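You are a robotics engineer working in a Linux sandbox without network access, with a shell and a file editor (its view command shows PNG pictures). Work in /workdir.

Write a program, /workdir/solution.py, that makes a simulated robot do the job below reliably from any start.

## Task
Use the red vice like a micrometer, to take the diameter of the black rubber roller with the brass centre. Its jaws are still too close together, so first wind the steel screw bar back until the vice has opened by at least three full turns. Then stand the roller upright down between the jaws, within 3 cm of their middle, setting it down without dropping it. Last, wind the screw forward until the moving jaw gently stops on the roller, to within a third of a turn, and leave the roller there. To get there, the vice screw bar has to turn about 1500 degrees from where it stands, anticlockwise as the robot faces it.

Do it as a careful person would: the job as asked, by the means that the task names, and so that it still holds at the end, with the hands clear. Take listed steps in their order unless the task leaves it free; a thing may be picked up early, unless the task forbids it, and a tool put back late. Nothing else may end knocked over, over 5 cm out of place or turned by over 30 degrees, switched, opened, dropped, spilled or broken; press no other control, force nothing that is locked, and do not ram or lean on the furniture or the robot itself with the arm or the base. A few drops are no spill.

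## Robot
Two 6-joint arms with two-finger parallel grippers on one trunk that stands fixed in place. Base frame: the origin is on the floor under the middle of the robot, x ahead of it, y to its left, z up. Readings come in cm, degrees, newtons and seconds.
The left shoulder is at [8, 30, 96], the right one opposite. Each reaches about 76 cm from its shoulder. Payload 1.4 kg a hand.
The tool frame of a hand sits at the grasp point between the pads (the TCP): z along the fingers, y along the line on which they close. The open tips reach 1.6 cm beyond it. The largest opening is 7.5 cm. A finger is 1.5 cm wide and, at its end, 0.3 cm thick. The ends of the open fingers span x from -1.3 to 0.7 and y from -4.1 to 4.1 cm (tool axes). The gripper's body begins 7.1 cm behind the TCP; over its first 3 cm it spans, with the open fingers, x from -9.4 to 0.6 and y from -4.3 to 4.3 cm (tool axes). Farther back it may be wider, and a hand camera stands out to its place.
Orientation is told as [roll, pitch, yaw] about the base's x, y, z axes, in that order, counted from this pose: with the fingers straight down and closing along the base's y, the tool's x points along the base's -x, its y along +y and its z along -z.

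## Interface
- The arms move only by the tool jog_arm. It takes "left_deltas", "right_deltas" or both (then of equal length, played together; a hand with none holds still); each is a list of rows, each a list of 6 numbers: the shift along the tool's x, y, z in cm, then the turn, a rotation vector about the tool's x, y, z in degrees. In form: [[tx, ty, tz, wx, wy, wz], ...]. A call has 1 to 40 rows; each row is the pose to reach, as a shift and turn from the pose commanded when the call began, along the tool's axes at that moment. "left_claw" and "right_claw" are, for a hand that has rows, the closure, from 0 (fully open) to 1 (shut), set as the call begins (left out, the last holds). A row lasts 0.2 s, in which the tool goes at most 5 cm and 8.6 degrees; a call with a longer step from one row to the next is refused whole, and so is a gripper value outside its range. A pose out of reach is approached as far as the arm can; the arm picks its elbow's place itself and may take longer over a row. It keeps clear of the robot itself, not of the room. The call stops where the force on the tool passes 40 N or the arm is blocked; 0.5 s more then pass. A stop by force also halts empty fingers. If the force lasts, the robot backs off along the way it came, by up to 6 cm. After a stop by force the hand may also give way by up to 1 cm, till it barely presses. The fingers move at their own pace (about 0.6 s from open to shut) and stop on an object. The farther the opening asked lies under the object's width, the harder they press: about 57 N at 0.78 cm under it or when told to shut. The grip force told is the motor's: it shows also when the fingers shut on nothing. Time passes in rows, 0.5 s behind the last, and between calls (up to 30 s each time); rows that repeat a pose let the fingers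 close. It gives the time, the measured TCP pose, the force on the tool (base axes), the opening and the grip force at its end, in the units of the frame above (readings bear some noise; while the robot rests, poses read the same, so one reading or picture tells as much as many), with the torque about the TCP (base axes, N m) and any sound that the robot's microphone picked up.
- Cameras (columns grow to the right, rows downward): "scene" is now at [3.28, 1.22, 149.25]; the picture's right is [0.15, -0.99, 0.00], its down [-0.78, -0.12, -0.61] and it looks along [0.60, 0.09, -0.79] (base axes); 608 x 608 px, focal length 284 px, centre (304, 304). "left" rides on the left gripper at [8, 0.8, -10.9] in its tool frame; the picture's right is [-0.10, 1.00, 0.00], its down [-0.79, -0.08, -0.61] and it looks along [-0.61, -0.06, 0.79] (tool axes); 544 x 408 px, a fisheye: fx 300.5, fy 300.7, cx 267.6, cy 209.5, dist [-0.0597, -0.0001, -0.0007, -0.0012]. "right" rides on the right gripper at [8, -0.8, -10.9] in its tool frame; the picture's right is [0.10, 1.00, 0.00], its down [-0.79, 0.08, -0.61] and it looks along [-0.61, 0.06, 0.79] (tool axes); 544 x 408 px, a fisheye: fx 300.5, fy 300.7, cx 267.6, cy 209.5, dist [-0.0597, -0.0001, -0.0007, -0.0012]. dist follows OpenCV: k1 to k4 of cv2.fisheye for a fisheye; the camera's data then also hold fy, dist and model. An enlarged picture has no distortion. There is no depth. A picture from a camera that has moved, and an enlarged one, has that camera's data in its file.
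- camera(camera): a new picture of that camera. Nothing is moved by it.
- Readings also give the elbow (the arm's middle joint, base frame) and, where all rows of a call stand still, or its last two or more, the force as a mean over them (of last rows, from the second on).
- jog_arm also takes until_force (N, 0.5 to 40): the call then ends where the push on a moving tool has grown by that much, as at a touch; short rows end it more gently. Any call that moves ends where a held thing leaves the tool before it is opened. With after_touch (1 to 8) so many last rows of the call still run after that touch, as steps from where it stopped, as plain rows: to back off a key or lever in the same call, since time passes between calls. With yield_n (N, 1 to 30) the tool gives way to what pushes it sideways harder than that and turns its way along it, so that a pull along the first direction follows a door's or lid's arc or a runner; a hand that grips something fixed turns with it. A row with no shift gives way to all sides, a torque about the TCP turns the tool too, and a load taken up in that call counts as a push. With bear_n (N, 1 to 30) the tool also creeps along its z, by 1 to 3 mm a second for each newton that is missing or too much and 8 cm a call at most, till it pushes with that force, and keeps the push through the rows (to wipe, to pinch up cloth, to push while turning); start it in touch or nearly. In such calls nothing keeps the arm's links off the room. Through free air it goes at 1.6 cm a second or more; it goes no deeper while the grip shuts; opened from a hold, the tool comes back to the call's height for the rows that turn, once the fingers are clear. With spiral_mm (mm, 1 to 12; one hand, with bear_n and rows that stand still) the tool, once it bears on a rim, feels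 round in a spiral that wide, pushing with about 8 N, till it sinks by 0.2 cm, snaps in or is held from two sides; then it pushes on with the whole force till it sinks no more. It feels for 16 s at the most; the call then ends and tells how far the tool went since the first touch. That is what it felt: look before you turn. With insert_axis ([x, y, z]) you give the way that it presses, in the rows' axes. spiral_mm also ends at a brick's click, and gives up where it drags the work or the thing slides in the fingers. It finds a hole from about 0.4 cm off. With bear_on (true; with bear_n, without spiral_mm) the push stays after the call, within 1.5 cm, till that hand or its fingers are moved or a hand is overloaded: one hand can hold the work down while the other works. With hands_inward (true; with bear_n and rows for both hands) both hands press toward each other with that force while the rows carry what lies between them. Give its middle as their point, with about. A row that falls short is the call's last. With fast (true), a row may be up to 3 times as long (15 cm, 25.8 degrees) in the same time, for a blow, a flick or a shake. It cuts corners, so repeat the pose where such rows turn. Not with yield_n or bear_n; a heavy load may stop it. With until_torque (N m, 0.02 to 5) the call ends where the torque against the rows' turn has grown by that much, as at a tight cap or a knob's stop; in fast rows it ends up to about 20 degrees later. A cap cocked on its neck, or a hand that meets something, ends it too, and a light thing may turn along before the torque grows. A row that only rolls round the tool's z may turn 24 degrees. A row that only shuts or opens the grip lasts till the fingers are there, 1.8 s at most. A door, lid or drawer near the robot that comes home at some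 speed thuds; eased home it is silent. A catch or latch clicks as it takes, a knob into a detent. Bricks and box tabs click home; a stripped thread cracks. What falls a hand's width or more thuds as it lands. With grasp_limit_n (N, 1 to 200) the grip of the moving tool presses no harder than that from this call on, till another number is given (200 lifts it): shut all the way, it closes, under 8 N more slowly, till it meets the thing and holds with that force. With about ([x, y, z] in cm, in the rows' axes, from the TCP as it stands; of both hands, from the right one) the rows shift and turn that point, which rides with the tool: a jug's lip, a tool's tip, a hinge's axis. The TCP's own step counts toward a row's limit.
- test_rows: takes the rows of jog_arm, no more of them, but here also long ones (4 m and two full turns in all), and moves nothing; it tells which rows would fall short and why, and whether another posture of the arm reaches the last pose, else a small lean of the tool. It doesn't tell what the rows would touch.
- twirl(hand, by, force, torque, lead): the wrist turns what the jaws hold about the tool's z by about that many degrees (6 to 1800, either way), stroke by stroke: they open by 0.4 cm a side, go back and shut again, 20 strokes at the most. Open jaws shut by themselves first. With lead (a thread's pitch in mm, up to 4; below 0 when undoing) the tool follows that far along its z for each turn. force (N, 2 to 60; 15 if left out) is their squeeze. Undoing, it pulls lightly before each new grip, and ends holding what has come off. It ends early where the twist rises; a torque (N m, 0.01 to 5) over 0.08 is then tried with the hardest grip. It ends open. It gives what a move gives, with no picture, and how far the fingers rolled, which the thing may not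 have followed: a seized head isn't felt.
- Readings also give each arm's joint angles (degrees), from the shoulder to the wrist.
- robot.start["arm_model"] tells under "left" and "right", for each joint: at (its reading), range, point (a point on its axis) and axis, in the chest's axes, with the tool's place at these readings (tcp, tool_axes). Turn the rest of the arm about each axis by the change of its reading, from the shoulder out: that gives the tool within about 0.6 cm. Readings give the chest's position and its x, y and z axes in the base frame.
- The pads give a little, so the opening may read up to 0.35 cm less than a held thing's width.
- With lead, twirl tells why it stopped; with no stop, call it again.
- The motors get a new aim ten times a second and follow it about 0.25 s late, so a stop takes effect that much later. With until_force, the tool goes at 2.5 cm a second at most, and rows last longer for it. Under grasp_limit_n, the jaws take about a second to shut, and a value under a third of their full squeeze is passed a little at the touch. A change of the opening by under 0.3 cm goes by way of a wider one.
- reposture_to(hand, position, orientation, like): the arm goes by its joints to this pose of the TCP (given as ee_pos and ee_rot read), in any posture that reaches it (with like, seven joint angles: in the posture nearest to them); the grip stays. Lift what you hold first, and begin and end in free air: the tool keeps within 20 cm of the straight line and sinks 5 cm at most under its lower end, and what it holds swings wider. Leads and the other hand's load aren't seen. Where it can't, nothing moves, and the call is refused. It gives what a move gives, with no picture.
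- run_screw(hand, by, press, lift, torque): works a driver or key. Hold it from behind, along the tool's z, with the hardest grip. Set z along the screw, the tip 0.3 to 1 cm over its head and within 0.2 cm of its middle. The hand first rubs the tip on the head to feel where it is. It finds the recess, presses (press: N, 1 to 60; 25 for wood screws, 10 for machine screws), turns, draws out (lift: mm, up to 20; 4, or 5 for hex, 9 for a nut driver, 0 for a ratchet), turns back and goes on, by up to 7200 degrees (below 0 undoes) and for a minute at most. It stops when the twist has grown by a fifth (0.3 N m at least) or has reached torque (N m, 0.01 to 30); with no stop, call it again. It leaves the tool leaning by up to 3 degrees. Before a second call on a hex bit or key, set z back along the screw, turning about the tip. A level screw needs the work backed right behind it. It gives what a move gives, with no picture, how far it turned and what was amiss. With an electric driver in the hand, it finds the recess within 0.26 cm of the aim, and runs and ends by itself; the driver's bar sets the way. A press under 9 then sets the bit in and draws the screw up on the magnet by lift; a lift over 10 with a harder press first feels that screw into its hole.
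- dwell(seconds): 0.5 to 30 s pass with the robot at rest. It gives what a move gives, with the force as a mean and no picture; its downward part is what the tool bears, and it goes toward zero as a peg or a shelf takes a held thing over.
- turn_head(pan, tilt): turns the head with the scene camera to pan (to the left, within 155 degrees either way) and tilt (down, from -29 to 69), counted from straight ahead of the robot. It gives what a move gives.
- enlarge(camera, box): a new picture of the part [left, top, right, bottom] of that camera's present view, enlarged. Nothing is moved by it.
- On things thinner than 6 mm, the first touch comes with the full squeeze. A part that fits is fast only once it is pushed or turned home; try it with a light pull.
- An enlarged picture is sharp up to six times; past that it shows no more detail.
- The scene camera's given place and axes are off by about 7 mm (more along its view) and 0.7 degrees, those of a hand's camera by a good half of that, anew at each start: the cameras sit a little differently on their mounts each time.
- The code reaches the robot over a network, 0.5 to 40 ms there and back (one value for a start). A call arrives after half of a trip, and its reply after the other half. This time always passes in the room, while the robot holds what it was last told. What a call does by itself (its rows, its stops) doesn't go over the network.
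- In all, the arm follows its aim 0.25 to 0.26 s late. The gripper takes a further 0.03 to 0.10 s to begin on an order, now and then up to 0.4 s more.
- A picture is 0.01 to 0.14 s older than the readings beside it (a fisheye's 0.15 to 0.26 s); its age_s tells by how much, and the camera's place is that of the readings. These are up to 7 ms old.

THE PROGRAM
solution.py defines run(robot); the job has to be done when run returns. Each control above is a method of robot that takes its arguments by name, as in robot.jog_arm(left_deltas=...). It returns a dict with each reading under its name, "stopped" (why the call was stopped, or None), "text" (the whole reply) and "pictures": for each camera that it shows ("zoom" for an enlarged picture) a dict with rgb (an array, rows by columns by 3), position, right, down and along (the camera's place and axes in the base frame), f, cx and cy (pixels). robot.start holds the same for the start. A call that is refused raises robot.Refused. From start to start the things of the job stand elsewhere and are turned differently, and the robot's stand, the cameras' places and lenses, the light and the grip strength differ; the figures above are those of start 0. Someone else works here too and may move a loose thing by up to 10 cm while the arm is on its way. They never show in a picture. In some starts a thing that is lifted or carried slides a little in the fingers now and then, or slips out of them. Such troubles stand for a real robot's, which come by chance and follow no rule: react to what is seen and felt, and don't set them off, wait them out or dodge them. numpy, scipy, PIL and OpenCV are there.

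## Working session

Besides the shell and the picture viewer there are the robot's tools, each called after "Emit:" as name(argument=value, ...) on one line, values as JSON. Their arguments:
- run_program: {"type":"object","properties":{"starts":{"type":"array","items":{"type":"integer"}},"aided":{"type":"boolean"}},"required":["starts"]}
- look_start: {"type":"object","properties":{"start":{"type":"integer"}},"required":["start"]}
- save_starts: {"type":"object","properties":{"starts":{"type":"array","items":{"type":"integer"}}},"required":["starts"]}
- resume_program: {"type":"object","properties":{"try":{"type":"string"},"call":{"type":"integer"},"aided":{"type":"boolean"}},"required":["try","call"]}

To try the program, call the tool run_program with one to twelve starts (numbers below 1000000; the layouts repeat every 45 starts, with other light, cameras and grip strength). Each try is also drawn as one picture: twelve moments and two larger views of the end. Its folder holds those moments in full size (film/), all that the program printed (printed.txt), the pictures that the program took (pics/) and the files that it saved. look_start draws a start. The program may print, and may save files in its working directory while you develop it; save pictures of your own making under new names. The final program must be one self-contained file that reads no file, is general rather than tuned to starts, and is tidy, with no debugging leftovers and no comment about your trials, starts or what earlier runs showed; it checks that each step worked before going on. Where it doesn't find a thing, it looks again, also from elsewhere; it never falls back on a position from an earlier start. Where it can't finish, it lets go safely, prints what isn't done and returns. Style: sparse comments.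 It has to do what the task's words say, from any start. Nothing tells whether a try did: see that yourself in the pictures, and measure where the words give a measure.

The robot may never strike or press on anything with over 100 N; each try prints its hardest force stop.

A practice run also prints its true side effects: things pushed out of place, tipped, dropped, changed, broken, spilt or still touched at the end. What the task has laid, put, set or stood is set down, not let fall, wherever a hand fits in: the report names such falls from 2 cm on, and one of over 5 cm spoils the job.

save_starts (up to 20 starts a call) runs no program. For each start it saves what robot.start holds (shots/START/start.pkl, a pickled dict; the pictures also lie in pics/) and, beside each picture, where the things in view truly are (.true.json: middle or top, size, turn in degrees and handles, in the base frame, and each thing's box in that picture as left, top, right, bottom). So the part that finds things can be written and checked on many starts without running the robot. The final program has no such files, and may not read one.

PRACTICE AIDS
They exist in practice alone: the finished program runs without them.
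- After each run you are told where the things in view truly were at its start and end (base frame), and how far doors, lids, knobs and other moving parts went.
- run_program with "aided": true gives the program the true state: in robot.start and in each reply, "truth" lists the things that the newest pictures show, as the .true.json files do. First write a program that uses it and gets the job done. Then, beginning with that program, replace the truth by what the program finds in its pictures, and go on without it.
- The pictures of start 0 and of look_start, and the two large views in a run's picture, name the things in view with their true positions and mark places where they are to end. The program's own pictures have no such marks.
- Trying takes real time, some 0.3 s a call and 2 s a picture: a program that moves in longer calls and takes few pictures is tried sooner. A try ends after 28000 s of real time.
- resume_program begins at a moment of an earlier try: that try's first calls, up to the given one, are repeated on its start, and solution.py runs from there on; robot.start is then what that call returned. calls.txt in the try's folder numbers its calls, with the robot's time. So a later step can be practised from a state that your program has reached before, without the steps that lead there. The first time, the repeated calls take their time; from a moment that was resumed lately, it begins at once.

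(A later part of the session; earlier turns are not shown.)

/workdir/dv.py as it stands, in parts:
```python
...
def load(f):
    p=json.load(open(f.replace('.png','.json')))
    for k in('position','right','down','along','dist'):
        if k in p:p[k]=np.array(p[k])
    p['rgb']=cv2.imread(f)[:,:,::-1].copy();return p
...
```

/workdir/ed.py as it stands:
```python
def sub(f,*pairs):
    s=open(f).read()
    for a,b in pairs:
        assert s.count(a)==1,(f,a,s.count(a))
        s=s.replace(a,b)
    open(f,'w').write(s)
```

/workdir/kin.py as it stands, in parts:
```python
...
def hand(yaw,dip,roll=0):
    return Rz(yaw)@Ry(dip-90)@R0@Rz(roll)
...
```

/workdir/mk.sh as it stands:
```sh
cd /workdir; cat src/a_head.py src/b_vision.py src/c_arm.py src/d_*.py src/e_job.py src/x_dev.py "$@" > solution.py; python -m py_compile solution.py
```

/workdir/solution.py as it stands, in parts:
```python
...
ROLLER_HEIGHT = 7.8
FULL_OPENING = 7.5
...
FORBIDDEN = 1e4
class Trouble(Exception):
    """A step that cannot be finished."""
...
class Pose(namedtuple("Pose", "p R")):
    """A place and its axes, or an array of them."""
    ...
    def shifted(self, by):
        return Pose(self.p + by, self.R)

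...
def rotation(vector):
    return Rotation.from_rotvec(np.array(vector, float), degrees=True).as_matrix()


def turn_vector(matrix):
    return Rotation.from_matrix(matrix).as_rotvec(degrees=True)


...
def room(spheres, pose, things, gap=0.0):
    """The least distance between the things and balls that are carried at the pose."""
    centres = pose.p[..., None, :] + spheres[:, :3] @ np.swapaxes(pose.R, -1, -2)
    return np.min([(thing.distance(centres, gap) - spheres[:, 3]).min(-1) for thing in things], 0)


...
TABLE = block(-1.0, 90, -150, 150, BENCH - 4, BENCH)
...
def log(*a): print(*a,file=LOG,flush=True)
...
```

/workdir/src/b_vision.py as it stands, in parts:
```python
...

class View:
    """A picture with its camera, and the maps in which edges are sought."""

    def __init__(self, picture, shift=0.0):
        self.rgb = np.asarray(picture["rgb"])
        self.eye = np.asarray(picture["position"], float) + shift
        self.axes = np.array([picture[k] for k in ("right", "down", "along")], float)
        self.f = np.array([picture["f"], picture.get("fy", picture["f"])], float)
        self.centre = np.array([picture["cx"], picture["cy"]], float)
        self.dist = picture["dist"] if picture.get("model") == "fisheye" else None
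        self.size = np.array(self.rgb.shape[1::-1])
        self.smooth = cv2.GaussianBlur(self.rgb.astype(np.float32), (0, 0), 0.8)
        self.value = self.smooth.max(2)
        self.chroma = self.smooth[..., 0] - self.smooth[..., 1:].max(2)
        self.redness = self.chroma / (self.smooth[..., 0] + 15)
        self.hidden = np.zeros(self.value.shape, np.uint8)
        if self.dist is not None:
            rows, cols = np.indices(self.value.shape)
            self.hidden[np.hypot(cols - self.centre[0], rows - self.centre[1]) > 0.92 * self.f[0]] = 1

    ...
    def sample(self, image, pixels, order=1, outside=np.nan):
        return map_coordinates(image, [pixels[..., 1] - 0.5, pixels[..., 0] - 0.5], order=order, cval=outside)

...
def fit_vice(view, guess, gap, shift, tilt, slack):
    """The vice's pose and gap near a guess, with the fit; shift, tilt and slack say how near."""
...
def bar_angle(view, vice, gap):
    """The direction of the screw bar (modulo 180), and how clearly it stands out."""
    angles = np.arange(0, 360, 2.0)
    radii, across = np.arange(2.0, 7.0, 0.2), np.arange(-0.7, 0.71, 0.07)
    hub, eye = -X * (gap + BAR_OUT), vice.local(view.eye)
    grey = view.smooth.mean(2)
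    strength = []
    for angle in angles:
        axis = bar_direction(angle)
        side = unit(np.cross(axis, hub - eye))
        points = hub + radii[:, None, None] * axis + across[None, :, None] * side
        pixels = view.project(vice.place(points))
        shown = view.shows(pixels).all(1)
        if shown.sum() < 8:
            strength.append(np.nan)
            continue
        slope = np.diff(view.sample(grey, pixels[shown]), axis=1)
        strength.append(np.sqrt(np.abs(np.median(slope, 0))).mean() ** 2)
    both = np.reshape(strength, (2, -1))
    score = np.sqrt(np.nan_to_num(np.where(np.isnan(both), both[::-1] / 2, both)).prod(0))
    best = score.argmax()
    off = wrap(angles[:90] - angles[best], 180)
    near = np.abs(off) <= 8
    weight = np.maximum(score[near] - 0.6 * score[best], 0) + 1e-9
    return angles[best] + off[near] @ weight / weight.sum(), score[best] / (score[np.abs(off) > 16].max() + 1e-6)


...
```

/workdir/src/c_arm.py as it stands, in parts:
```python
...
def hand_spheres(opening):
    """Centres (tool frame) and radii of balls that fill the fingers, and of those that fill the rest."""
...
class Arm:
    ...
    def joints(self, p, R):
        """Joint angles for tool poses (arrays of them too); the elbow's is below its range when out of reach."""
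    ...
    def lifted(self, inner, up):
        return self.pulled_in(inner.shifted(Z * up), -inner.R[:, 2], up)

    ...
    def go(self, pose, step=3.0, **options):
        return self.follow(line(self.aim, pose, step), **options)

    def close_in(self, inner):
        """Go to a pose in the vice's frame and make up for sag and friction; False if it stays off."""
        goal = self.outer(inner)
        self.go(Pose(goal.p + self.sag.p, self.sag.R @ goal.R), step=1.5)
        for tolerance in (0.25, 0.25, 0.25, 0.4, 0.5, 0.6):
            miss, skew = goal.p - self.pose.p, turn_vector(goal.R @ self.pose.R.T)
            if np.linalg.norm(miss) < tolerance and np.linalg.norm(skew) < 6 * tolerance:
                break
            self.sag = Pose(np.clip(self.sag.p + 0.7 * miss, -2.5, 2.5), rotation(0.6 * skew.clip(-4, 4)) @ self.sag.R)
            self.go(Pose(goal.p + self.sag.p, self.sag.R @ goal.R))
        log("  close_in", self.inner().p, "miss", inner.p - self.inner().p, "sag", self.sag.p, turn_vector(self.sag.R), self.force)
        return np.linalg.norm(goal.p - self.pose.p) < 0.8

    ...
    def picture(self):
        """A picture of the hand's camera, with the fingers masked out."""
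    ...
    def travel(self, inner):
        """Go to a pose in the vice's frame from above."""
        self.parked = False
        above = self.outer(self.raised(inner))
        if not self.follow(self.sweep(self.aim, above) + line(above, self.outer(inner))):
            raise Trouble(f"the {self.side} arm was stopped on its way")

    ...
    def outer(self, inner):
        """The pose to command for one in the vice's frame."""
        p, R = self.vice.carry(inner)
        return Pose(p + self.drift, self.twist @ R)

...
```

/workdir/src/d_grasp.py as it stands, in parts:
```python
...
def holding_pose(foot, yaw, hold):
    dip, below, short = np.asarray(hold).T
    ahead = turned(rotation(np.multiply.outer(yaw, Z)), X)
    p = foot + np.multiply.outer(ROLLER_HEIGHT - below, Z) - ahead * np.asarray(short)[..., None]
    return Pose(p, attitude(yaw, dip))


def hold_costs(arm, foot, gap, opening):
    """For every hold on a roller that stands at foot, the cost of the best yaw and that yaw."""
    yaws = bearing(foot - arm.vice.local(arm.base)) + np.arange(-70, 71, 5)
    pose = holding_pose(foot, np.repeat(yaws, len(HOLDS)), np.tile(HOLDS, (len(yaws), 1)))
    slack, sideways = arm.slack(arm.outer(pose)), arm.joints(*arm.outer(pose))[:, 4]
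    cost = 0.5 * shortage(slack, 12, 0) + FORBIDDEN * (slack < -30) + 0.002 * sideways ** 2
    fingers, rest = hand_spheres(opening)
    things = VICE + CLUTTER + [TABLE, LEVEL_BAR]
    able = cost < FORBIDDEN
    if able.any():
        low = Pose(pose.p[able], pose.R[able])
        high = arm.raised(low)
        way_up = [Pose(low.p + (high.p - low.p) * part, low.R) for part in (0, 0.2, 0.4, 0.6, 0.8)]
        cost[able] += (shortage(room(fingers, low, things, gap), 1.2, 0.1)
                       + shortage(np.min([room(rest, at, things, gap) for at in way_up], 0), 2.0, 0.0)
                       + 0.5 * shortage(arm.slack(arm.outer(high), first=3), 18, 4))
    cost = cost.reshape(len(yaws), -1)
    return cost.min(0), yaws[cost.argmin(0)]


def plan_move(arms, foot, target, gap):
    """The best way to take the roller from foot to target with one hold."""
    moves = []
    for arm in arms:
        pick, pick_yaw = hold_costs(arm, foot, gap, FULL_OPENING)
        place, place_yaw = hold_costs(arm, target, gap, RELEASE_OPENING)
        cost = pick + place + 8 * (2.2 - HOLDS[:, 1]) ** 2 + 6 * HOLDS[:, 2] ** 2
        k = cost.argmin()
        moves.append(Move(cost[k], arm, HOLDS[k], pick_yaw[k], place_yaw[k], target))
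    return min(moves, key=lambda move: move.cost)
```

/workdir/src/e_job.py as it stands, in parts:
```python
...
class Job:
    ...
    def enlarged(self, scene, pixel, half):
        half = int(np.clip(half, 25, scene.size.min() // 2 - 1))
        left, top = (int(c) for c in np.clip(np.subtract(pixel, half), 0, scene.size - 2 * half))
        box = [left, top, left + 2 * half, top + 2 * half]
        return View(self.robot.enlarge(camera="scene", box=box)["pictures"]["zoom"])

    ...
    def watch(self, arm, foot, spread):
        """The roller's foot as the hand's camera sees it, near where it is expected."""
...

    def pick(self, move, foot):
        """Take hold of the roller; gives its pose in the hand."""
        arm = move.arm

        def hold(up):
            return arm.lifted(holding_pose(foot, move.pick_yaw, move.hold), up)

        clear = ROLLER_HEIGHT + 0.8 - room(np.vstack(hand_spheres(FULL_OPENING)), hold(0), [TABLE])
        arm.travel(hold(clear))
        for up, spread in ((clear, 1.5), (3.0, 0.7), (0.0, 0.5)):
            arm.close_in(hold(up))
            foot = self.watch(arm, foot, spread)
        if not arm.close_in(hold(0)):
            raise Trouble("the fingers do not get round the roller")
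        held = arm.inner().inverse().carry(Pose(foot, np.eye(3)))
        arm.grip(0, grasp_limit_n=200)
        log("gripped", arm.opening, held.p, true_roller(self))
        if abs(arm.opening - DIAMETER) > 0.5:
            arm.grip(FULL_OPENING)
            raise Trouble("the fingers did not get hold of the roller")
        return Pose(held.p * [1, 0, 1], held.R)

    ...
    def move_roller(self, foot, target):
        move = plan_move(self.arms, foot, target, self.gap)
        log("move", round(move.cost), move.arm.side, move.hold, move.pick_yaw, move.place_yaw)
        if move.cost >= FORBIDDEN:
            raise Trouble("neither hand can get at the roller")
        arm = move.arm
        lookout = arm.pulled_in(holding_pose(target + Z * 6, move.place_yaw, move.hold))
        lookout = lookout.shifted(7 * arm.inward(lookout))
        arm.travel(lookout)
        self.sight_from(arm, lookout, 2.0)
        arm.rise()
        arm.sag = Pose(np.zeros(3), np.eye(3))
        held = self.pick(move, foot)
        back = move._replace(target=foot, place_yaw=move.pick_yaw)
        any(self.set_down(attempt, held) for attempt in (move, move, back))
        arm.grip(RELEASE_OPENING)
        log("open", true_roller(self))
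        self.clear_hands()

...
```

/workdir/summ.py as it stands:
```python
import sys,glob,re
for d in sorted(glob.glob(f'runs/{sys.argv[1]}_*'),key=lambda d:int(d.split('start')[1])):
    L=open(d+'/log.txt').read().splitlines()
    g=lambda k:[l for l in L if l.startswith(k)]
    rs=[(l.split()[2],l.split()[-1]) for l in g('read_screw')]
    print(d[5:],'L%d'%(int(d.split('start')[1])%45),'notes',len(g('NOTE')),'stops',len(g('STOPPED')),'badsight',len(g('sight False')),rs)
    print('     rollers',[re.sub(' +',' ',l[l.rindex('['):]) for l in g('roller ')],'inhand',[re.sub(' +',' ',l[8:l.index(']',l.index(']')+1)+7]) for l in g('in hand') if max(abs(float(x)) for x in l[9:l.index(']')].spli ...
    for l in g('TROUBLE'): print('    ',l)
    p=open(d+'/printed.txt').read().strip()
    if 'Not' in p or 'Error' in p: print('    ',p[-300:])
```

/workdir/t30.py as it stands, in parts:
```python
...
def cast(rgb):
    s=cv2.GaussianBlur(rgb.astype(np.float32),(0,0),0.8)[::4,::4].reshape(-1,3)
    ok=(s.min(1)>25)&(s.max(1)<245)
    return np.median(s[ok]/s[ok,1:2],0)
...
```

View /workdir/v/a.png

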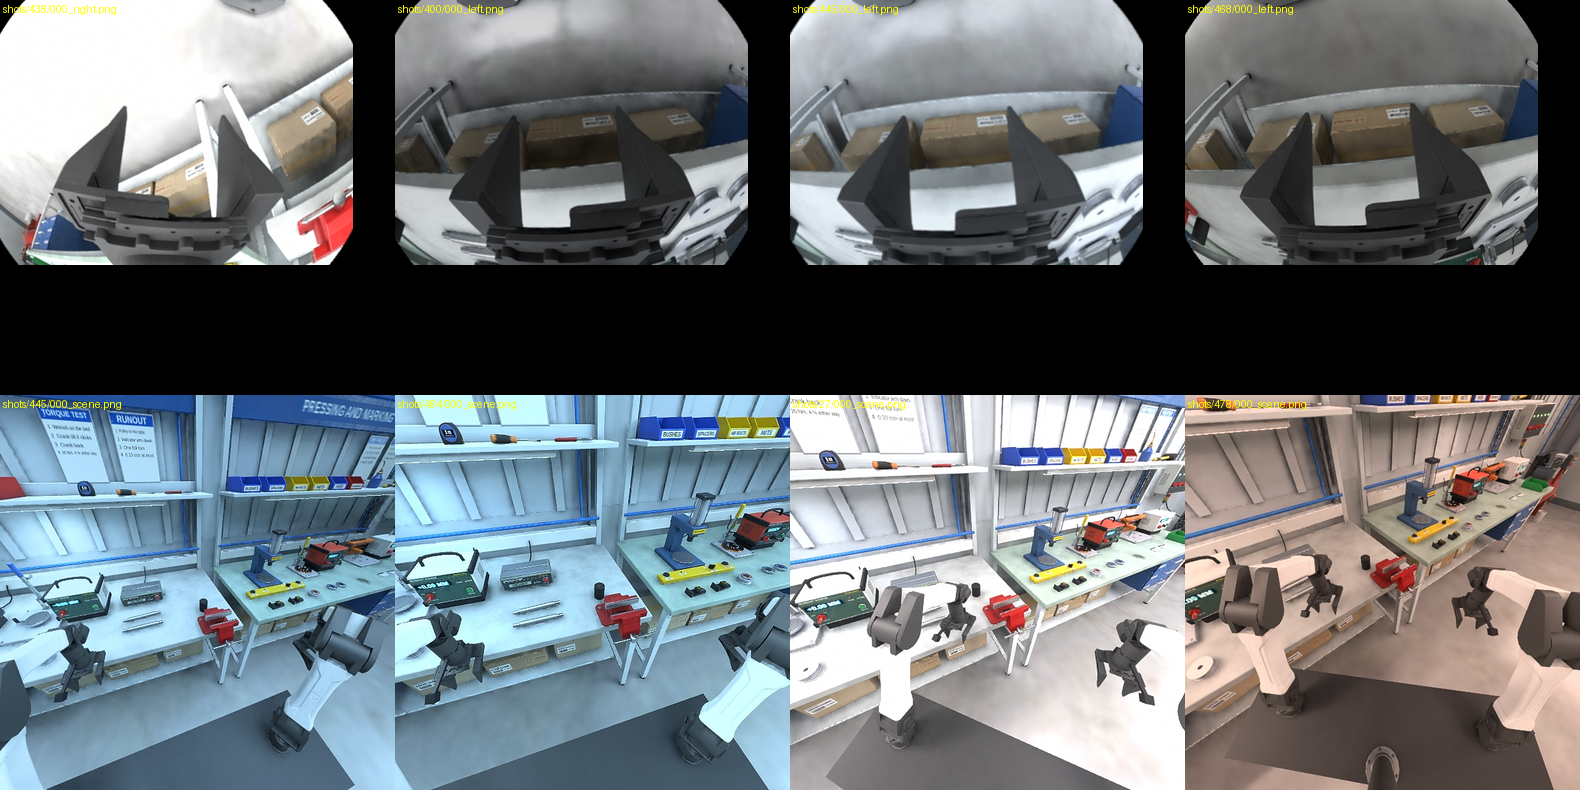

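```bash
cd /workdir && cp -r src src_bak20 && python - <<'EOF'
from ed import sub
sub('src/b_vision.py',
('''class View:
    """A picture with its camera, and the maps in which edges are sought."""

    def __init__(self, picture, shift=0.0):
        self.rgb = np.asarray(picture["rgb"])
''','''def colour_cast(image):
    """Most of the room is grey, so the median of the paler colours is the camera's cast."""
    colours = image[::4, ::4].reshape(-1, 3)
    colours = colours[(colours.min(1) > 15) & (colours.max(1) < np.minimum(2.2 * colours.min(1), 245))]
    return np.median(colours / colours[:, 1:2], 0) if len(colours) > 200 else np.ones(3, image.dtype)


class View:
    """A picture with its camera, and the maps in which edges are sought."""

    def __init__(self, picture, shift=0.0, cast=None):
        image = cv2.GaussianBlur(np.asarray(picture["rgb"], np.float32), (0, 0), 0.8)
'''),
('''        self.size = np.array(self.rgb.shape[1::-1])
        self.smooth = cv2.GaussianBlur(self.rgb.astype(np.float32), (0, 0), 0.8)
''','''        self.size = np.array(image.shape[1::-1])
        self.grey = image.mean(2)
        self.cast = colour_cast(image) if cast is None else cast
        self.smooth = np.minimum(image / self.cast, 255 / self.cast.max())
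'''),
('''    grey = view.smooth.mean(2)
''',''),
('view.sample(grey, pixels[shown])','view.sample(view.grey, pixels[shown])'))
sub('src/e_job.py',
('''box=box)["pictures"]["zoom"])''','''box=box)["pictures"]["zoom"], cast=scene.cast)'''),
('''    def pick(self, move, foot):
        """Take hold of the roller; gives its pose in the hand."""
        arm = move.arm

        def hold(up):
            return arm.lifted(holding_pose(foot, move.pick_yaw, move.hold), up)

        clear = ROLLER_HEIGHT + 0.8 - room(np.vstack(hand_spheres(FULL_OPENING)), hold(0), [TABLE])
        arm.travel(hold(clear))
        for up, spread in ((clear, 1.5), (3.0, 0.7), (0.0, 0.5)):
''','''    def hover(self, move, foot):
        """Bring the whole hand to just above the roller; gives its foot as seen from there."""
        arm, hold = move.arm, holding_pose(foot, move.pick_yaw, move.hold)
        above = arm.lifted(hold, ROLLER_HEIGHT + 0.8 - room(np.vstack(hand_spheres(FULL_OPENING)), hold, [TABLE]))
        arm.travel(above)
        arm.close_in(above)
        return self.watch(arm, foot, 1.5)

    def pick(self, move, foot):
        """Take hold of the roller; gives its pose in the hand."""
        arm = move.arm

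        def hold(up):
            return arm.lifted(holding_pose(foot, move.pick_yaw, move.hold), up)

        for up, spread in ((3.0, 0.7), (0.0, 0.5)):
'''),
('''        log("move", round(move.cost), move.arm.side, move.hold, move.pick_yaw, move.place_yaw)
        if move.cost >= FORBIDDEN:
            raise Trouble("neither hand can get at the roller")
''',''),
('''        held = self.pick(move, foot)
''','''        seen = self.hover(move, foot)
        move = plan_move([arm], foot, target, self.gap, seen - foot)
        held = self.pick(move, seen)
'''))
sub('src/d_grasp.py',
('def hold_costs(arm, foot, gap, opening):','def hold_costs(arm, foot, gap, opening, error=0.0):'),
('''    slack, sideways = arm.slack(arm.outer(pose)), arm.joints(*arm.outer(pose))[:, 4]
''','''    reached = arm.outer(pose.shifted(error))
    slack, sideways = arm.slack(reached), arm.joints(*reached)[:, 4]
'''),
('''def plan_move(arms, foot, target, gap):
    """The best way to take the roller from foot to target with one hold."""''','''def plan_move(arms, foot, target, gap, error=0.0):
    """The best way to take the roller from foot to target with one hold; error is the arm's own at foot."""'''),
('hold_costs(arm, foot, gap, FULL_OPENING)','hold_costs(arm, foot, gap, FULL_OPENING, error)'),
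('''    return min(moves, key=lambda move: move.cost)
''','''    move = min(moves, key=lambda move: move.cost)
    log("move", round(move.cost), move.arm.side, move.hold, round(move.pick_yaw), round(move.place_yaw))
    if move.cost >= FORBIDDEN:
        raise Trouble("neither hand can get at the roller")
    return move
'''))
sub('src/c_arm.py',
('''            self.sag = Pose(np.clip(self.sag.p + 0.7 * miss, -2.5, 2.5), rotation(0.6 * skew.clip(-4, 4)) @ self.sag.R)
            self.go(Pose(goal.p + self.sag.p, self.sag.R @ goal.R))
''','''            self.sag = Pose(np.clip(self.sag.p + 0.7 * miss, -2.5, 2.5), rotation(0.6 * skew.clip(-4, 4)) @ self.sag.R)
            if not self.go(Pose(goal.p + self.sag.p, self.sag.R @ goal.R)):
                break
'''))
EOF
grep -n "\.rgb" src/*.py; sh mk.sh && cat > t32.py <<'EOF'
import json,sys,glob,numpy as np,importlib
from PIL import Image
import solution as N, final_a as O
np.set_printoptions(precision=2,suppress=True,linewidth=200)
def pic(f):
    j=json.load(open(f[:-4]+'.json'));j['rgb']=np.array(Image.open(f).convert('RGB'));return j
for f in sorted(glob.glob('runs/021_start276/pics/*right.png'))[-12:-6]:
    for M in (O,N):
        v=M.View(pic(f));guess=M.Pose(np.array([50.88+1.33,-23.82-.76,90.88-1.79]),M.rotation([-0.11,1.63,-2.3]))
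        pose,gap,fit=M.fit_vice(v,guess,7.4,2.0,5,0.1)
        print(f[-13:],M.__name__,round(fit.share,2),fit.count,pose.p,M.turn_vector(pose.R),getattr(v,'cast',''))
EOF
python t32.py
```

```text
200_right.png final_a 0.43 39 [ 52.66 -26.01  90.34] [ -1.38   0.28 -10.32] 
200_right.png solution 0.89 90 [ 52.02 -24.24  88.76] [ 1.01  1.88 -1.25] [1.38 1.   0.81]
203_right.png final_a 0.4 46 [ 52.02 -24.5   88.68] [ 0.85  1.74 -2.22] 
203_right.png solution 0.87 102 [ 51.99 -24.38  88.67] [ 0.83  1.95 -1.54] [1.37 1.   0.81]
206_right.png final_a 0.48 63 [ 51.98 -24.69  88.59] [ 0.78  1.75 -2.25] 
206_right.png solution 0.73 95 [ 51.9  -24.63  88.58] [ 0.78  1.91 -1.97] [1.37 1.   0.81]
215_right.png final_a 0.41 39 [ 52.26 -24.11  90.21] [0.56 1.28 0.7 ] 
215_right.png solution 0.92 98 [ 52.01 -24.32  88.78] [ 0.82  1.81 -1.74] [1.37 1.   0.81]
218_right.png final_a 0.39 45 [ 52.02 -24.52  88.63] [ 0.9   1.81 -2.3 ] 
218_right.png solution 0.88 103 [ 51.96 -24.39  88.62] [ 0.93  1.98 -1.49] [1.37 1.   0.81]
221_right.png final_a 0.44 64 [ 51.99 -24.69  88.6 ] [ 0.74  1.79 -2.1 ] 
221_right.png solution 0.76 111 [ 51.88 -24.65  88.59] [ 0.73  1.98 -1.93] [1.38 1.   0.81]
```

Emit:
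run_program(starts=[276,438,445,484,478,43,404,27,264,354,442,480], aided=true)

```text
start 276: the program ran to its end; ended at 324 s after 228 calls; force stops 0; side effects: none; picture: runs/027_start276/film.png
truly, at the start (base frame, cm): vice screw bar middle [39.7, -24.0, 89.6], turned to 2880.0 degrees (shut 0.0, open 200.0); bumper roller middle [77.8, -20.3, 88.9], turned -161.0 degrees; vice jaw middle [47.2, -24.0, 92.0], slid to 4.8 (shut 0.0, open 8.0); belt pulley middle [61.0, 58.8, 86.3], turned -93.0 degrees; drive shaft middle [74.1, 14.9, 86.2], turned -89.0 degrees; runout gauge zero button middle [80.4, 38.7, 95.0], slid to -0.0 (shut 0.0, open 0.4); drive shaft middle [82.2, 15.1, 86.2], turned -86.0 degrees
truly, at the end (base frame, cm): vice screw bar middle [37.3, -24.0, 89.6], turned to 4321.7 degrees (shut 0.0, open 200.0); bumper roller middle [77.8, -20.3, 88.9], turned -161.0 degrees; vice jaw middle [44.8, -24.0, 92.0], slid to 7.2 (shut 0.0, open 8.0)
truly, parts that move: vice screw bar turns from 0 (shut) to 200 (open) degrees: 2880 at the start, 2880 to 4321.7 on the way, 4321.7 at the end; vice jaw slides from 0 (shut) to 80 (open) mm: 48 at the start, 48 to 72 on the way, 72 at the end; runout gauge zero button slides from 0 (shut) to 4 (open) mm: -0 at the start, -0 to -0 on the way, -0 at the end; demagnetiser hold button slides from 0 (shut) to 4 (open) mm: -0 at the start, -0 to -0 on the way, -0 at the end; air press left button slides from 0 (shut) to 4 (open) mm: -0 at the start, -0 to -0 on the way, -0 at the end
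Not done: stand the roller between the jaws; wind the jaw on to the roller (neither hand can get at the roller).

start 438: the program ran to its end; ended at 533 s after 442 calls; force stops 0; side effects: none; picture: runs/027_start438/film.png
truly, at the start (base frame, cm): vice screw bar middle [48.6, 0.5, 89.6], turned to 2880.0 degrees (shut 0.0, open 200.0); bumper roller middle [75.2, 31.7, 88.9], turned -130.0 degrees; vice jaw middle [53.9, 5.8, 92.0], slid to 4.8 (shut 0.0, open 8.0); drive shaft middle [42.1, 49.0, 86.2], turned -44.0 degrees; drive shaft middle [47.7, 54.9, 86.2], turned -41.0 degrees; demagnetiser hold button middle [61.1, 54.0, 89.3], slid to -0.0 (shut 0.0, open 0.4)
truly, at the end (base frame, cm): vice screw bar middle [48.4, 0.3, 89.6], turned to 3017.8 degrees (shut 0.0, open 200.0); bumper roller middle [55.2, 7.3, 95.1], turned -99.0 degrees; vice jaw middle [53.7, 5.6, 92.0], slid to 5.03 (shut 0.0, open 8.0); drive shaft middle [42.1, 49.0, 86.2], turned -44.0 degrees; runout gauge zero button middle [33.0, 73.6, 95.0], slid to -0.0 (shut 0.0, open 0.4); drive shaft middle [47.7, 54.9, 86.2], turned -41.0 degrees
truly, parts that move: vice screw bar turns from 0 (shut) to 200 (open) degrees: 2880 at the start, 2880 to 4322.2 on the way, 3017.8 at the end; vice jaw slides from 0 (shut) to 80 (open) mm: 48 at the start, 48 to 72 on the way, 50.3 at the end; demagnetiser hold button slides from 0 (shut) to 4 (open) mm: -0 at the start, -0 to -0 on the way, -0 at the end; runout gauge zero button slides from 0 (shut) to 4 (open) mm: -0 at the start, -0 to -0 on the way, -0 at the end; runout gauge power switch turns from 0 (shut) to 90 (open) degrees: 90 at the start, 90 to 90 on the way, 90 at the end; air press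 left button slides from 0 (shut) to 4 (open) mm: -0 at the start, -0 to -0 on the way, -0 at the end; pressed-in bush slides from 0 (shut) to 10 (open) mm: 0 at the start, 0 to 0 on the way, 0 at the end
The roller's diameter is 5.2 cm.

start 445: the program ran to its end; ended at 608 s after 458 calls; force stops 0; side effects: none; picture: runs/027_start445/film.png
truly, at the start (base frame, cm): vice screw bar middle [39.7, -29.0, 89.6], turned to 2880.0 degrees (shut 0.0, open 200.0); bumper roller middle [69.8, -26.9, 88.9], turned -5.0 degrees; vice jaw middle [47.2, -29.0, 92.0], slid to 4.8 (shut 0.0, open 8.0); belt pulley middle [61.0, 53.8, 86.3], turned -93.0 degrees; drive shaft middle [66.4, 9.9, 86.2], turned -89.0 degrees; drive shaft middle [74.5, 10.1, 86.2], turned -86.0 degrees; runout gauge zero button middle [80.4, 33.7, 95.0], slid to -0.0 (shut 0.0, open 0.4); belt pulley middle [60.8, 65.9, 86.3], turned -87.0 degrees; bushed bracket middle [59.0, -74.7, 86.7], turned -86.0 degrees; pressed-in bush middle [59.0, -75.0, 87.7], slid to 0.0 (shut 0.0, open 1.0); runout gauge power switch middle [79.9, 49.3, 95.0], turned to 90.0 degrees (shut 0.0, open 90.0)
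truly, at the end (base frame, cm): vice screw bar middle [39.5, -29.0, 89.6], turned to 3008.4 degrees (shut 0.0, open 200.0); bumper roller middle [49.2, -29.1, 95.1], turned 34.0 degrees; vice jaw middle [46.9, -29.0, 92.0], slid to 5.01 (shut 0.0, open 8.0); belt pulley middle [61.0, 53.8, 86.3], turned -93.0 degrees
truly, parts that move: vice screw bar turns from 0 (shut) to 200 (open) degrees: 2880 at the start, 2880 to 4323.4 on the way, 3008.4 at the end; vice jaw slides from 0 (shut) to 80 (open) mm: 48 at the start, 48 to 72.1 on the way, 50.1 at the end; runout gauge zero button slides from 0 (shut) to 4 (open) mm: -0 at the start, -0 to -0 on the way, -0 at the end; pressed-in bush slides from 0 (shut) to 10 (open) mm: 0 at the start, 0 to 0 on the way, 0 at the end; runout gauge power switch turns from 0 (shut) to 90 (open) degrees: 90 at the start, 90 to 90 on the way, 90 at the end; demagnetiser hold button slides from 0 (shut) to 4 (open) mm: -0 at the start, -0 to -0 on the way, -0 at the end; air press left button slides from 0 (shut) to 4 (open) mm: -0 at the start, -0 to -0 on the way, -0 at the end
The roller's diameter is 5.2 cm.

start 484: the program ran to its end; ended at 559 s after 441 calls; force stops 0; side effects: none; picture: runs/027_start484/film.png
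truly, at the start (base frame, cm): vice screw bar middle [39.7, -29.0, 89.6], turned to 2880.0 degrees (shut 0.0, open 200.0); bumper roller middle [70.0, -24.9, 88.9], turned 101.0 degrees; vice jaw middle [47.2, -29.0, 92.0], slid to 4.8 (shut 0.0, open 8.0); belt pulley middle [61.0, 53.8, 86.3], turned -93.0 degrees; drive shaft middle [62.1, 5.8, 86.2], turned -89.0 degrees; drive shaft middle [70.2, 6.0, 86.2], turned -86.0 degrees; bushed bracket middle [59.0, -74.7, 86.7], turned -86.0 degrees; runout gauge zero button middle [80.4, 33.7, 95.0], slid to -0.0 (shut 0.0, open 0.4); pressed-in bush middle [59.0, -75.0, 87.7], slid to 0.0 (shut 0.0, open 1.0); belt pulley middle [60.8, 65.9, 86.3], turned -87.0 degrees
truly, at the end (base frame, cm): vice screw bar middle [39.5, -29.0, 89.6], turned to 3014.9 degrees (shut 0.0, open 200.0); bumper roller middle [49.2, -29.1, 95.1], turned 140.0 degrees; vice jaw middle [46.9, -29.0, 92.0], slid to 5.02 (shut 0.0, open 8.0); belt pulley middle [61.0, 53.8, 86.3], turned -93.0 degrees
truly, parts that move: vice screw bar turns from 0 (shut) to 200 (open) degrees: 2880 at the start, 2880 to 4324.5 on the way, 3014.9 at the end; vice jaw slides from 0 (shut) to 80 (open) mm: 48 at the start, 48 to 72.1 on the way, 50.2 at the end; runout gauge zero button slides from 0 (shut) to 4 (open) mm: -0 at the start, -0 to -0 on the way, -0 at the end; pressed-in bush slides from 0 (shut) to 10 (open) mm: 0 at the start, 0 to 0 on the way, 0 at the end; runout gauge power switch turns from 0 (shut) to 90 (open) degrees: 90 at the start, 90 to 90 on the way, 90 at the end; demagnetiser hold button slides from 0 (shut) to 4 (open) mm: -0 at the start, -0 to -0 on the way, -0 at the end; air press left button slides from 0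 (shut) to 4 (open) mm: -0 at the start, -0 to -0 on the way, -0 at the end
The roller's diameter is 5.2 cm.

start 478: the program ran to its end; ended at 518 s after 427 calls; force stops 0; side effects: none; picture: runs/027_start478/film.png
truly, at the start (base frame, cm): vice screw bar middle [55.6, -6.6, 89.6], turned to 2880.0 degrees (shut 0.0, open 200.0); bumper roller middle [73.3, 19.0, 88.9], turned 64.0 degrees; vice jaw middle [60.9, -1.3, 92.0], slid to 4.8 (shut 0.0, open 8.0); drive shaft middle [52.0, 44.8, 86.2], turned -44.0 degrees; drive shaft middle [57.6, 50.7, 86.2], turned -41.0 degrees; demagnetiser hold button middle [68.2, 47.0, 89.3], slid to -0.0 (shut 0.0, open 0.4)
truly, at the end (base frame, cm): vice screw bar middle [55.5, -6.7, 89.6], turned to 3013.0 degrees (shut 0.0, open 200.0); bumper roller middle [62.4, 0.2, 95.1], turned 72.0 degrees; vice jaw middle [60.8, -1.5, 92.0], slid to 5.02 (shut 0.0, open 8.0); belt pulley middle [12.2, 67.1, 86.3], turned -48.0 degrees; runout gauge zero button middle [40.1, 66.5, 95.0], slid to -0.0 (shut 0.0, open 0.4); drive shaft middle [52.0, 44.8, 86.2], turned -44.0 degrees; drive shaft middle [57.6, 50.7, 86.2], turned -41.0 degrees
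truly, parts that move: vice screw bar turns from 0 (shut) to 200 (open) degrees: 2880 at the start, 2880 to 4324.4 on the way, 3013 at the end; vice jaw slides from 0 (shut) to 80 (open) mm: 48 at the start, 48 to 72.1 on the way, 50.2 at the end; demagnetiser hold button slides from 0 (shut) to 4 (open) mm: -0 at the start, -0 to -0 on the way, -0 at the end; runout gauge power switch turns from 0 (shut) to 90 (open) degrees: 90 at the start, 90 to 90 on the way, 90 at the end; runout gauge zero button slides from 0 (shut) to 4 (open) mm: -0 at the start, -0 to -0 on the way, -0 at the end; air press left button slides from 0 (shut) to 4 (open) mm: -0 at the start, -0 to -0 on the way, -0 at the end; pressed-in bush slides from 0 (shut) to 10 (open) mm: 0 at the start, 0 to 0 on the way, 0 at the end
The roller's diameter is 5.2 cm.

start 43: the program ran to its end; ended at 561 s after 451 calls; force stops 0; side effects: none; picture: runs/027_start43/film.png
truly, at the start (base frame, cm): vice screw bar middle [45.0, 11.1, 89.6], turned to 2880.0 degrees (shut 0.0, open 200.0); bumper roller middle [61.7, 35.6, 88.9], turned -140.0 degrees; vice jaw middle [50.3, 16.4, 92.0], slid to 4.8 (shut 0.0, open 8.0); drive shaft middle [36.6, 57.6, 86.2], turned -44.0 degrees; drive shaft middle [42.2, 63.6, 86.2], turned -41.0 degrees; demagnetiser hold button middle [57.6, 64.6, 89.3], slid to -0.0 (shut 0.0, open 0.4)
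truly, at the end (base frame, cm): vice screw bar middle [44.9, 10.9, 89.6], turned to 3016.1 degrees (shut 0.0, open 200.0); bumper roller middle [51.6, 17.9, 95.1], turned -101.0 degrees; vice jaw middle [50.2, 16.2, 92.0], slid to 5.03 (shut 0.0, open 8.0); drive shaft middle [36.6, 57.6, 86.2], turned -44.0 degrees; drive shaft middle [42.2, 63.6, 86.2], turned -41.0 degrees; demagnetiser hold button middle [57.6, 64.6, 89.3], slid to -0.0 (shut 0.0, open 0.4)
truly, parts that move: vice screw bar turns from 0 (shut) to 200 (open) degrees: 2880 at the start, 2880 to 4325.5 on the way, 3016.1 at the end; vice jaw slides from 0 (shut) to 80 (open) mm: 48 at the start, 48 to 72.1 on the way, 50.3 at the end; demagnetiser hold button slides from 0 (shut) to 4 (open) mm: -0 at the start, -0 to -0 on the way, -0 at the end; runout gauge zero button slides from 0 (shut) to 4 (open) mm: -0 at the start, -0 to -0 on the way, -0 at the end; air press left button slides from 0 (shut) to 4 (open) mm: -0 at the start, -0 to -0 on the way, -0 at the end
The roller's diameter is 5.2 cm.

start 404: the program ran to its end; ended at 526 s after 424 calls; force stops 0; side effects: none; picture: runs/027_start404/film.png
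truly, at the start (base frame, cm): vice screw bar middle [55.6, 0.5, 89.6], turned to 2880.0 degrees (shut 0.0, open 200.0); bumper roller middle [74.1, 24.3, 88.9], turned -28.0 degrees; vice jaw middle [60.9, 5.8, 92.0], slid to 4.8 (shut 0.0, open 8.0); drive shaft middle [51.1, 50.9, 86.2], turned -44.0 degrees; drive shaft middle [56.6, 56.8, 86.2], turned -41.0 degrees; demagnetiser hold button middle [68.2, 54.0, 89.3], slid to -0.0 (shut 0.0, open 0.4); runout gauge zero button middle [40.1, 73.6, 95.0], slid to -0.0 (shut 0.0, open 0.4)
truly, at the end (base frame, cm): vice screw bar middle [55.5, 0.3, 89.6], turned to 3014.5 degrees (shut 0.0, open 200.0); bumper roller middle [62.2, 7.4, 95.1], turned -2.0 degrees; vice jaw middle [60.8, 5.6, 92.0], slid to 5.02 (shut 0.0, open 8.0); runout gauge zero button middle [40.1, 73.6, 95.0], slid to -0.0 (shut 0.0, open 0.4); drive shaft middle [51.1, 50.9, 86.2], turned -44.0 degrees; drive shaft middle [56.6, 56.8, 86.2], turned -41.0 degrees
truly, parts that move: vice screw bar turns from 0 (shut) to 200 (open) degrees: 2880 at the start, 2880 to 4331.1 on the way, 3014.5 at the end; vice jaw slides from 0 (shut) to 80 (open) mm: 48 at the start, 48 to 72.2 on the way, 50.2 at the end; demagnetiser hold button slides from 0 (shut) to 4 (open) mm: -0 at the start, -0 to -0 on the way, -0 at the end; runout gauge zero button slides from 0 (shut) to 4 (open) mm: -0 at the start, -0 to -0 on the way, -0 at the end; runout gauge power switch turns from 0 (shut) to 90 (open) degrees: 90 at the start, 90 to 90 on the way, 90 at the end; air press left button slides from 0 (shut) to 4 (open) mm: -0 at the start, -0 to -0 on the way, -0 at the end
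The roller's diameter is 5.2 cm.

start 27: the program ran to its end; ended at 556 s after 431 calls; force stops 0; side effects: none; picture: runs/027_start27/film.png
truly, at the start (base frame, cm): vice screw bar middle [52.1, 4.0, 89.6], turned to 2880.0 degrees (shut 0.0, open 200.0); bumper roller middle [73.1, 34.2, 88.9], turned 131.0 degrees; vice jaw middle [57.4, 9.3, 92.0], slid to 4.8 (shut 0.0, open 8.0); drive shaft middle [42.7, 49.6, 86.2], turned -44.0 degrees; drive shaft middle [48.4, 55.6, 86.2], turned -41.0 degrees; demagnetiser hold button middle [64.6, 57.6, 89.3], slid to -0.0 (shut 0.0, open 0.4)
truly, at the end (base frame, cm): vice screw bar middle [51.9, 3.9, 89.6], turned to 3014.8 degrees (shut 0.0, open 200.0); bumper roller middle [58.9, 10.8, 95.1], turned 154.0 degrees; vice jaw middle [57.2, 9.1, 92.0], slid to 5.02 (shut 0.0, open 8.0); drive shaft middle [42.7, 49.6, 86.2], turned -44.0 degrees; drive shaft middle [48.4, 55.6, 86.2], turned -41.0 degrees; runout gauge zero button middle [36.6, 77.1, 95.0], slid to -0.0 (shut 0.0, open 0.4)
truly, parts that move: vice screw bar turns from 0 (shut) to 200 (open) degrees: 2880 at the start, 2880 to 4329.5 on the way, 3014.8 at the end; vice jaw slides from 0 (shut) to 80 (open) mm: 48 at the start, 48 to 72.2 on the way, 50.2 at the end; demagnetiser hold button slides from 0 (shut) to 4 (open) mm: -0 at the start, -0 to -0 on the way, -0 at the end; runout gauge zero button slides from 0 (shut) to 4 (open) mm: -0 at the start, -0 to -0 on the way, -0 at the end; runout gauge power switch turns from 0 (shut) to 90 (open) degrees: 90 at the start, 90 to 90 on the way, 90 at the end; air press left button slides from 0 (shut) to 4 (open) mm: -0 at the start, -0 to -0 on the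 way, -0 at the end
The roller's diameter is 5.2 cm.

start 264: the program ran to its end; ended at 556 s after 427 calls; force stops 0; side effects: none; picture: runs/027_start264/film.png
truly, at the start (base frame, cm): vice screw bar middle [48.6, 7.6, 89.6], turned to 2880.0 degrees (shut 0.0, open 200.0); bumper roller middle [75.8, 37.2, 88.9], turned 134.0 degrees; vice jaw middle [53.9, 12.8, 92.0], slid to 4.8 (shut 0.0, open 8.0); drive shaft middle [40.0, 54.0, 86.2], turned -44.0 degrees; drive shaft middle [45.5, 59.8, 86.2], turned -41.0 degrees; demagnetiser hold button middle [61.1, 61.1, 89.3], slid to -0.0 (shut 0.0, open 0.4)
truly, at the end (base frame, cm): vice screw bar middle [48.4, 7.4, 89.6], turned to 3016.2 degrees (shut 0.0, open 200.0); bumper roller middle [55.2, 14.4, 95.1], turned 150.0 degrees; vice jaw middle [53.7, 12.7, 92.0], slid to 5.03 (shut 0.0, open 8.0); drive shaft middle [40.0, 54.0, 86.2], turned -44.0 degrees; drive shaft middle [45.5, 59.8, 86.2], turned -41.0 degrees; belt pulley middle [5.1, 81.2, 86.3], turned -48.0 degrees
truly, parts that move: vice screw bar turns from 0 (shut) to 200 (open) degrees: 2880 at the start, 2880 to 4329.1 on the way, 3016.2 at the end; vice jaw slides from 0 (shut) to 80 (open) mm: 48 at the start, 48 to 72.2 on the way, 50.3 at the end; demagnetiser hold button slides from 0 (shut) to 4 (open) mm: -0 at the start, -0 to -0 on the way, -0 at the end; runout gauge zero button slides from 0 (shut) to 4 (open) mm: -0 at the start, -0 to -0 on the way, -0 at the end; runout gauge power switch turns from 0 (shut) to 90 (open) degrees: 90 at the start, 90 to 90 on the way, 90 at the end; air press left button slides from 0 (shut) to 4 (open) mm: -0 at the start, -0 to -0 on the way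, -0 at the end; pressed-in bush slides from 0 (shut) to 10 (open) mm: 0 at the start, 0 to 0 on the way, 0 at the end
The roller's diameter is 5.2 cm.

start 354: the program ran to its end; ended at 566 s after 446 calls; force stops 0; side effects: none; picture: runs/027_start354/film.png
truly, at the start (base frame, cm): vice screw bar middle [48.6, 7.6, 89.6], turned to 2880.0 degrees (shut 0.0, open 200.0); bumper roller middle [75.8, 37.2, 88.9], turned 134.0 degrees; vice jaw middle [53.9, 12.8, 92.0], slid to 4.8 (shut 0.0, open 8.0); drive shaft middle [40.0, 54.0, 86.2], turned -44.0 degrees; drive shaft middle [45.5, 59.8, 86.2], turned -41.0 degrees; demagnetiser hold button middle [61.1, 61.1, 89.3], slid to -0.0 (shut 0.0, open 0.4)
truly, at the end (base frame, cm): vice screw bar middle [48.4, 7.4, 89.6], turned to 3012.1 degrees (shut 0.0, open 200.0); bumper roller middle [55.3, 14.3, 95.1], turned 148.0 degrees; vice jaw middle [53.7, 12.7, 92.0], slid to 5.02 (shut 0.0, open 8.0); drive shaft middle [40.0, 54.0, 86.2], turned -44.0 degrees; drive shaft middle [45.5, 59.8, 86.2], turned -41.0 degrees; belt pulley middle [5.1, 81.2, 86.3], turned -48.0 degrees
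truly, parts that move: vice screw bar turns from 0 (shut) to 200 (open) degrees: 2880 at the start, 2880 to 4324.8 on the way, 3012.1 at the end; vice jaw slides from 0 (shut) to 80 (open) mm: 48 at the start, 48 to 72.1 on the way, 50.2 at the end; demagnetiser hold button slides from 0 (shut) to 4 (open) mm: -0 at the start, -0 to -0 on the way, -0 at the end; runout gauge zero button slides from 0 (shut) to 4 (open) mm: -0 at the start, -0 to -0 on the way, -0 at the end; runout gauge power switch turns from 0 (shut) to 90 (open) degrees: 90 at the start, 90 to 90 on the way, 90 at the end; air press left button slides from 0 (shut) to 4 (open) mm: -0 at the start, -0 to -0 on the way, -0 at the end; pressed-in bush slides from 0 (shut) to 10 (open) mm: 0 at the start, 0 to 0 on the way, 0 at the end
The roller's diameter is 5.2 cm.

start 442: the program ran to its end; ended at 581 s after 449 calls; force stops 0; side effects: none; picture: runs/027_start442/film.png
truly, at the start (base frame, cm): vice screw bar middle [55.6, 7.6, 89.6], turned to 2880.0 degrees (shut 0.0, open 200.0); bumper roller middle [71.6, 33.0, 88.9], turned -67.0 degrees; vice jaw middle [60.9, 12.8, 92.0], slid to 4.8 (shut 0.0, open 8.0); drive shaft middle [47.0, 47.9, 86.2], turned -44.0 degrees; drive shaft middle [52.6, 53.7, 86.2], turned -41.0 degrees; demagnetiser hold button middle [68.2, 61.1, 89.3], slid to -0.0 (shut 0.0, open 0.4)
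truly, at the end (base frame, cm): vice screw bar middle [55.5, 7.4, 89.6], turned to 3017.7 degrees (shut 0.0, open 200.0); bumper roller middle [62.5, 14.1, 95.1], turned -56.0 degrees; vice jaw middle [60.8, 12.7, 92.0], slid to 5.03 (shut 0.0, open 8.0); drive shaft middle [47.0, 47.9, 86.2], turned -44.0 degrees; drive shaft middle [52.6, 53.7, 86.2], turned -41.0 degrees
truly, parts that move: vice screw bar turns from 0 (shut) to 200 (open) degrees: 2880 at the start, 2880 to 4330.3 on the way, 3017.7 at the end; vice jaw slides from 0 (shut) to 80 (open) mm: 48 at the start, 48 to 72.2 on the way, 50.3 at the end; demagnetiser hold button slides from 0 (shut) to 4 (open) mm: -0 at the start, -0 to -0 on the way, -0 at the end; runout gauge zero button slides from 0 (shut) to 4 (open) mm: -0 at the start, -0 to -0 on the way, -0 at the end; runout gauge power switch turns from 0 (shut) to 90 (open) degrees: 90 at the start, 90 to 90 on the way, 90 at the end; air press left button slides from 0 (shut) to 4 (open) mm: -0 at the start, -0 to -0 on the way, -0 at the end; pressed-in bush slides from 0 (shut) to 10 (open) mm: 0 at the start, 0 to 0 on the way, 0 at the end
The roller's diameter is 5.2 cm.

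start 480: the program ran to its end; ended at 574 s after 456 calls; force stops 0; side effects: none; picture: runs/027_start480/film.png
truly, at the start (base frame, cm): vice screw bar middle [39.7, -24.0, 89.6], turned to 2880.0 degrees (shut 0.0, open 200.0); bumper roller middle [71.6, -20.5, 88.9], turned 103.0 degrees; vice jaw middle [47.2, -24.0, 92.0], slid to 4.8 (shut 0.0, open 8.0); drive shaft middle [65.2, 14.9, 86.2], turned -89.0 degrees; belt pulley middle [61.0, 58.8, 86.3], turned -93.0 degrees; drive shaft middle [73.3, 15.1, 86.2], turned -86.0 degrees; runout gauge zero button middle [80.4, 38.7, 95.0], slid to -0.0 (shut 0.0, open 0.4)
truly, at the end (base frame, cm): vice screw bar middle [39.5, -24.0, 89.6], turned to 3010.1 degrees (shut 0.0, open 200.0); bumper roller middle [49.2, -24.1, 95.1], turned 56.0 degrees; vice jaw middle [46.9, -24.0, 92.0], slid to 5.02 (shut 0.0, open 8.0)
truly, parts that move: vice screw bar turns from 0 (shut) to 200 (open) degrees: 2880 at the start, 2880 to 4321.8 on the way, 3010.1 at the end; vice jaw slides from 0 (shut) to 80 (open) mm: 48 at the start, 48 to 72 on the way, 50.2 at the end; runout gauge zero button slides from 0 (shut) to 4 (open) mm: -0 at the start, -0 to -0 on the way, -0 at the end; pressed-in bush slides from 0 (shut) to 10 (open) mm: 0 at the start, 0 to 0 on the way, 0 at the end; demagnetiser hold button slides from 0 (shut) to 4 (open) mm: -0 at the start, -0 to -0 on the way, -0 at the end; air press left button slides from 0 (shut) to 4 (open) mm: -0 at the start, -0 to -0 on the way, -0 at the end
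The roller's diameter is 5.2 cm.
```

```bash
cd /workdir && python summ.py 022; grep -H "^move\|^crank" runs/022_*/log.txt | cut -c10-75 | grep move
```

```text
grep: runs/022_*/log.txt: No such file or directory
```

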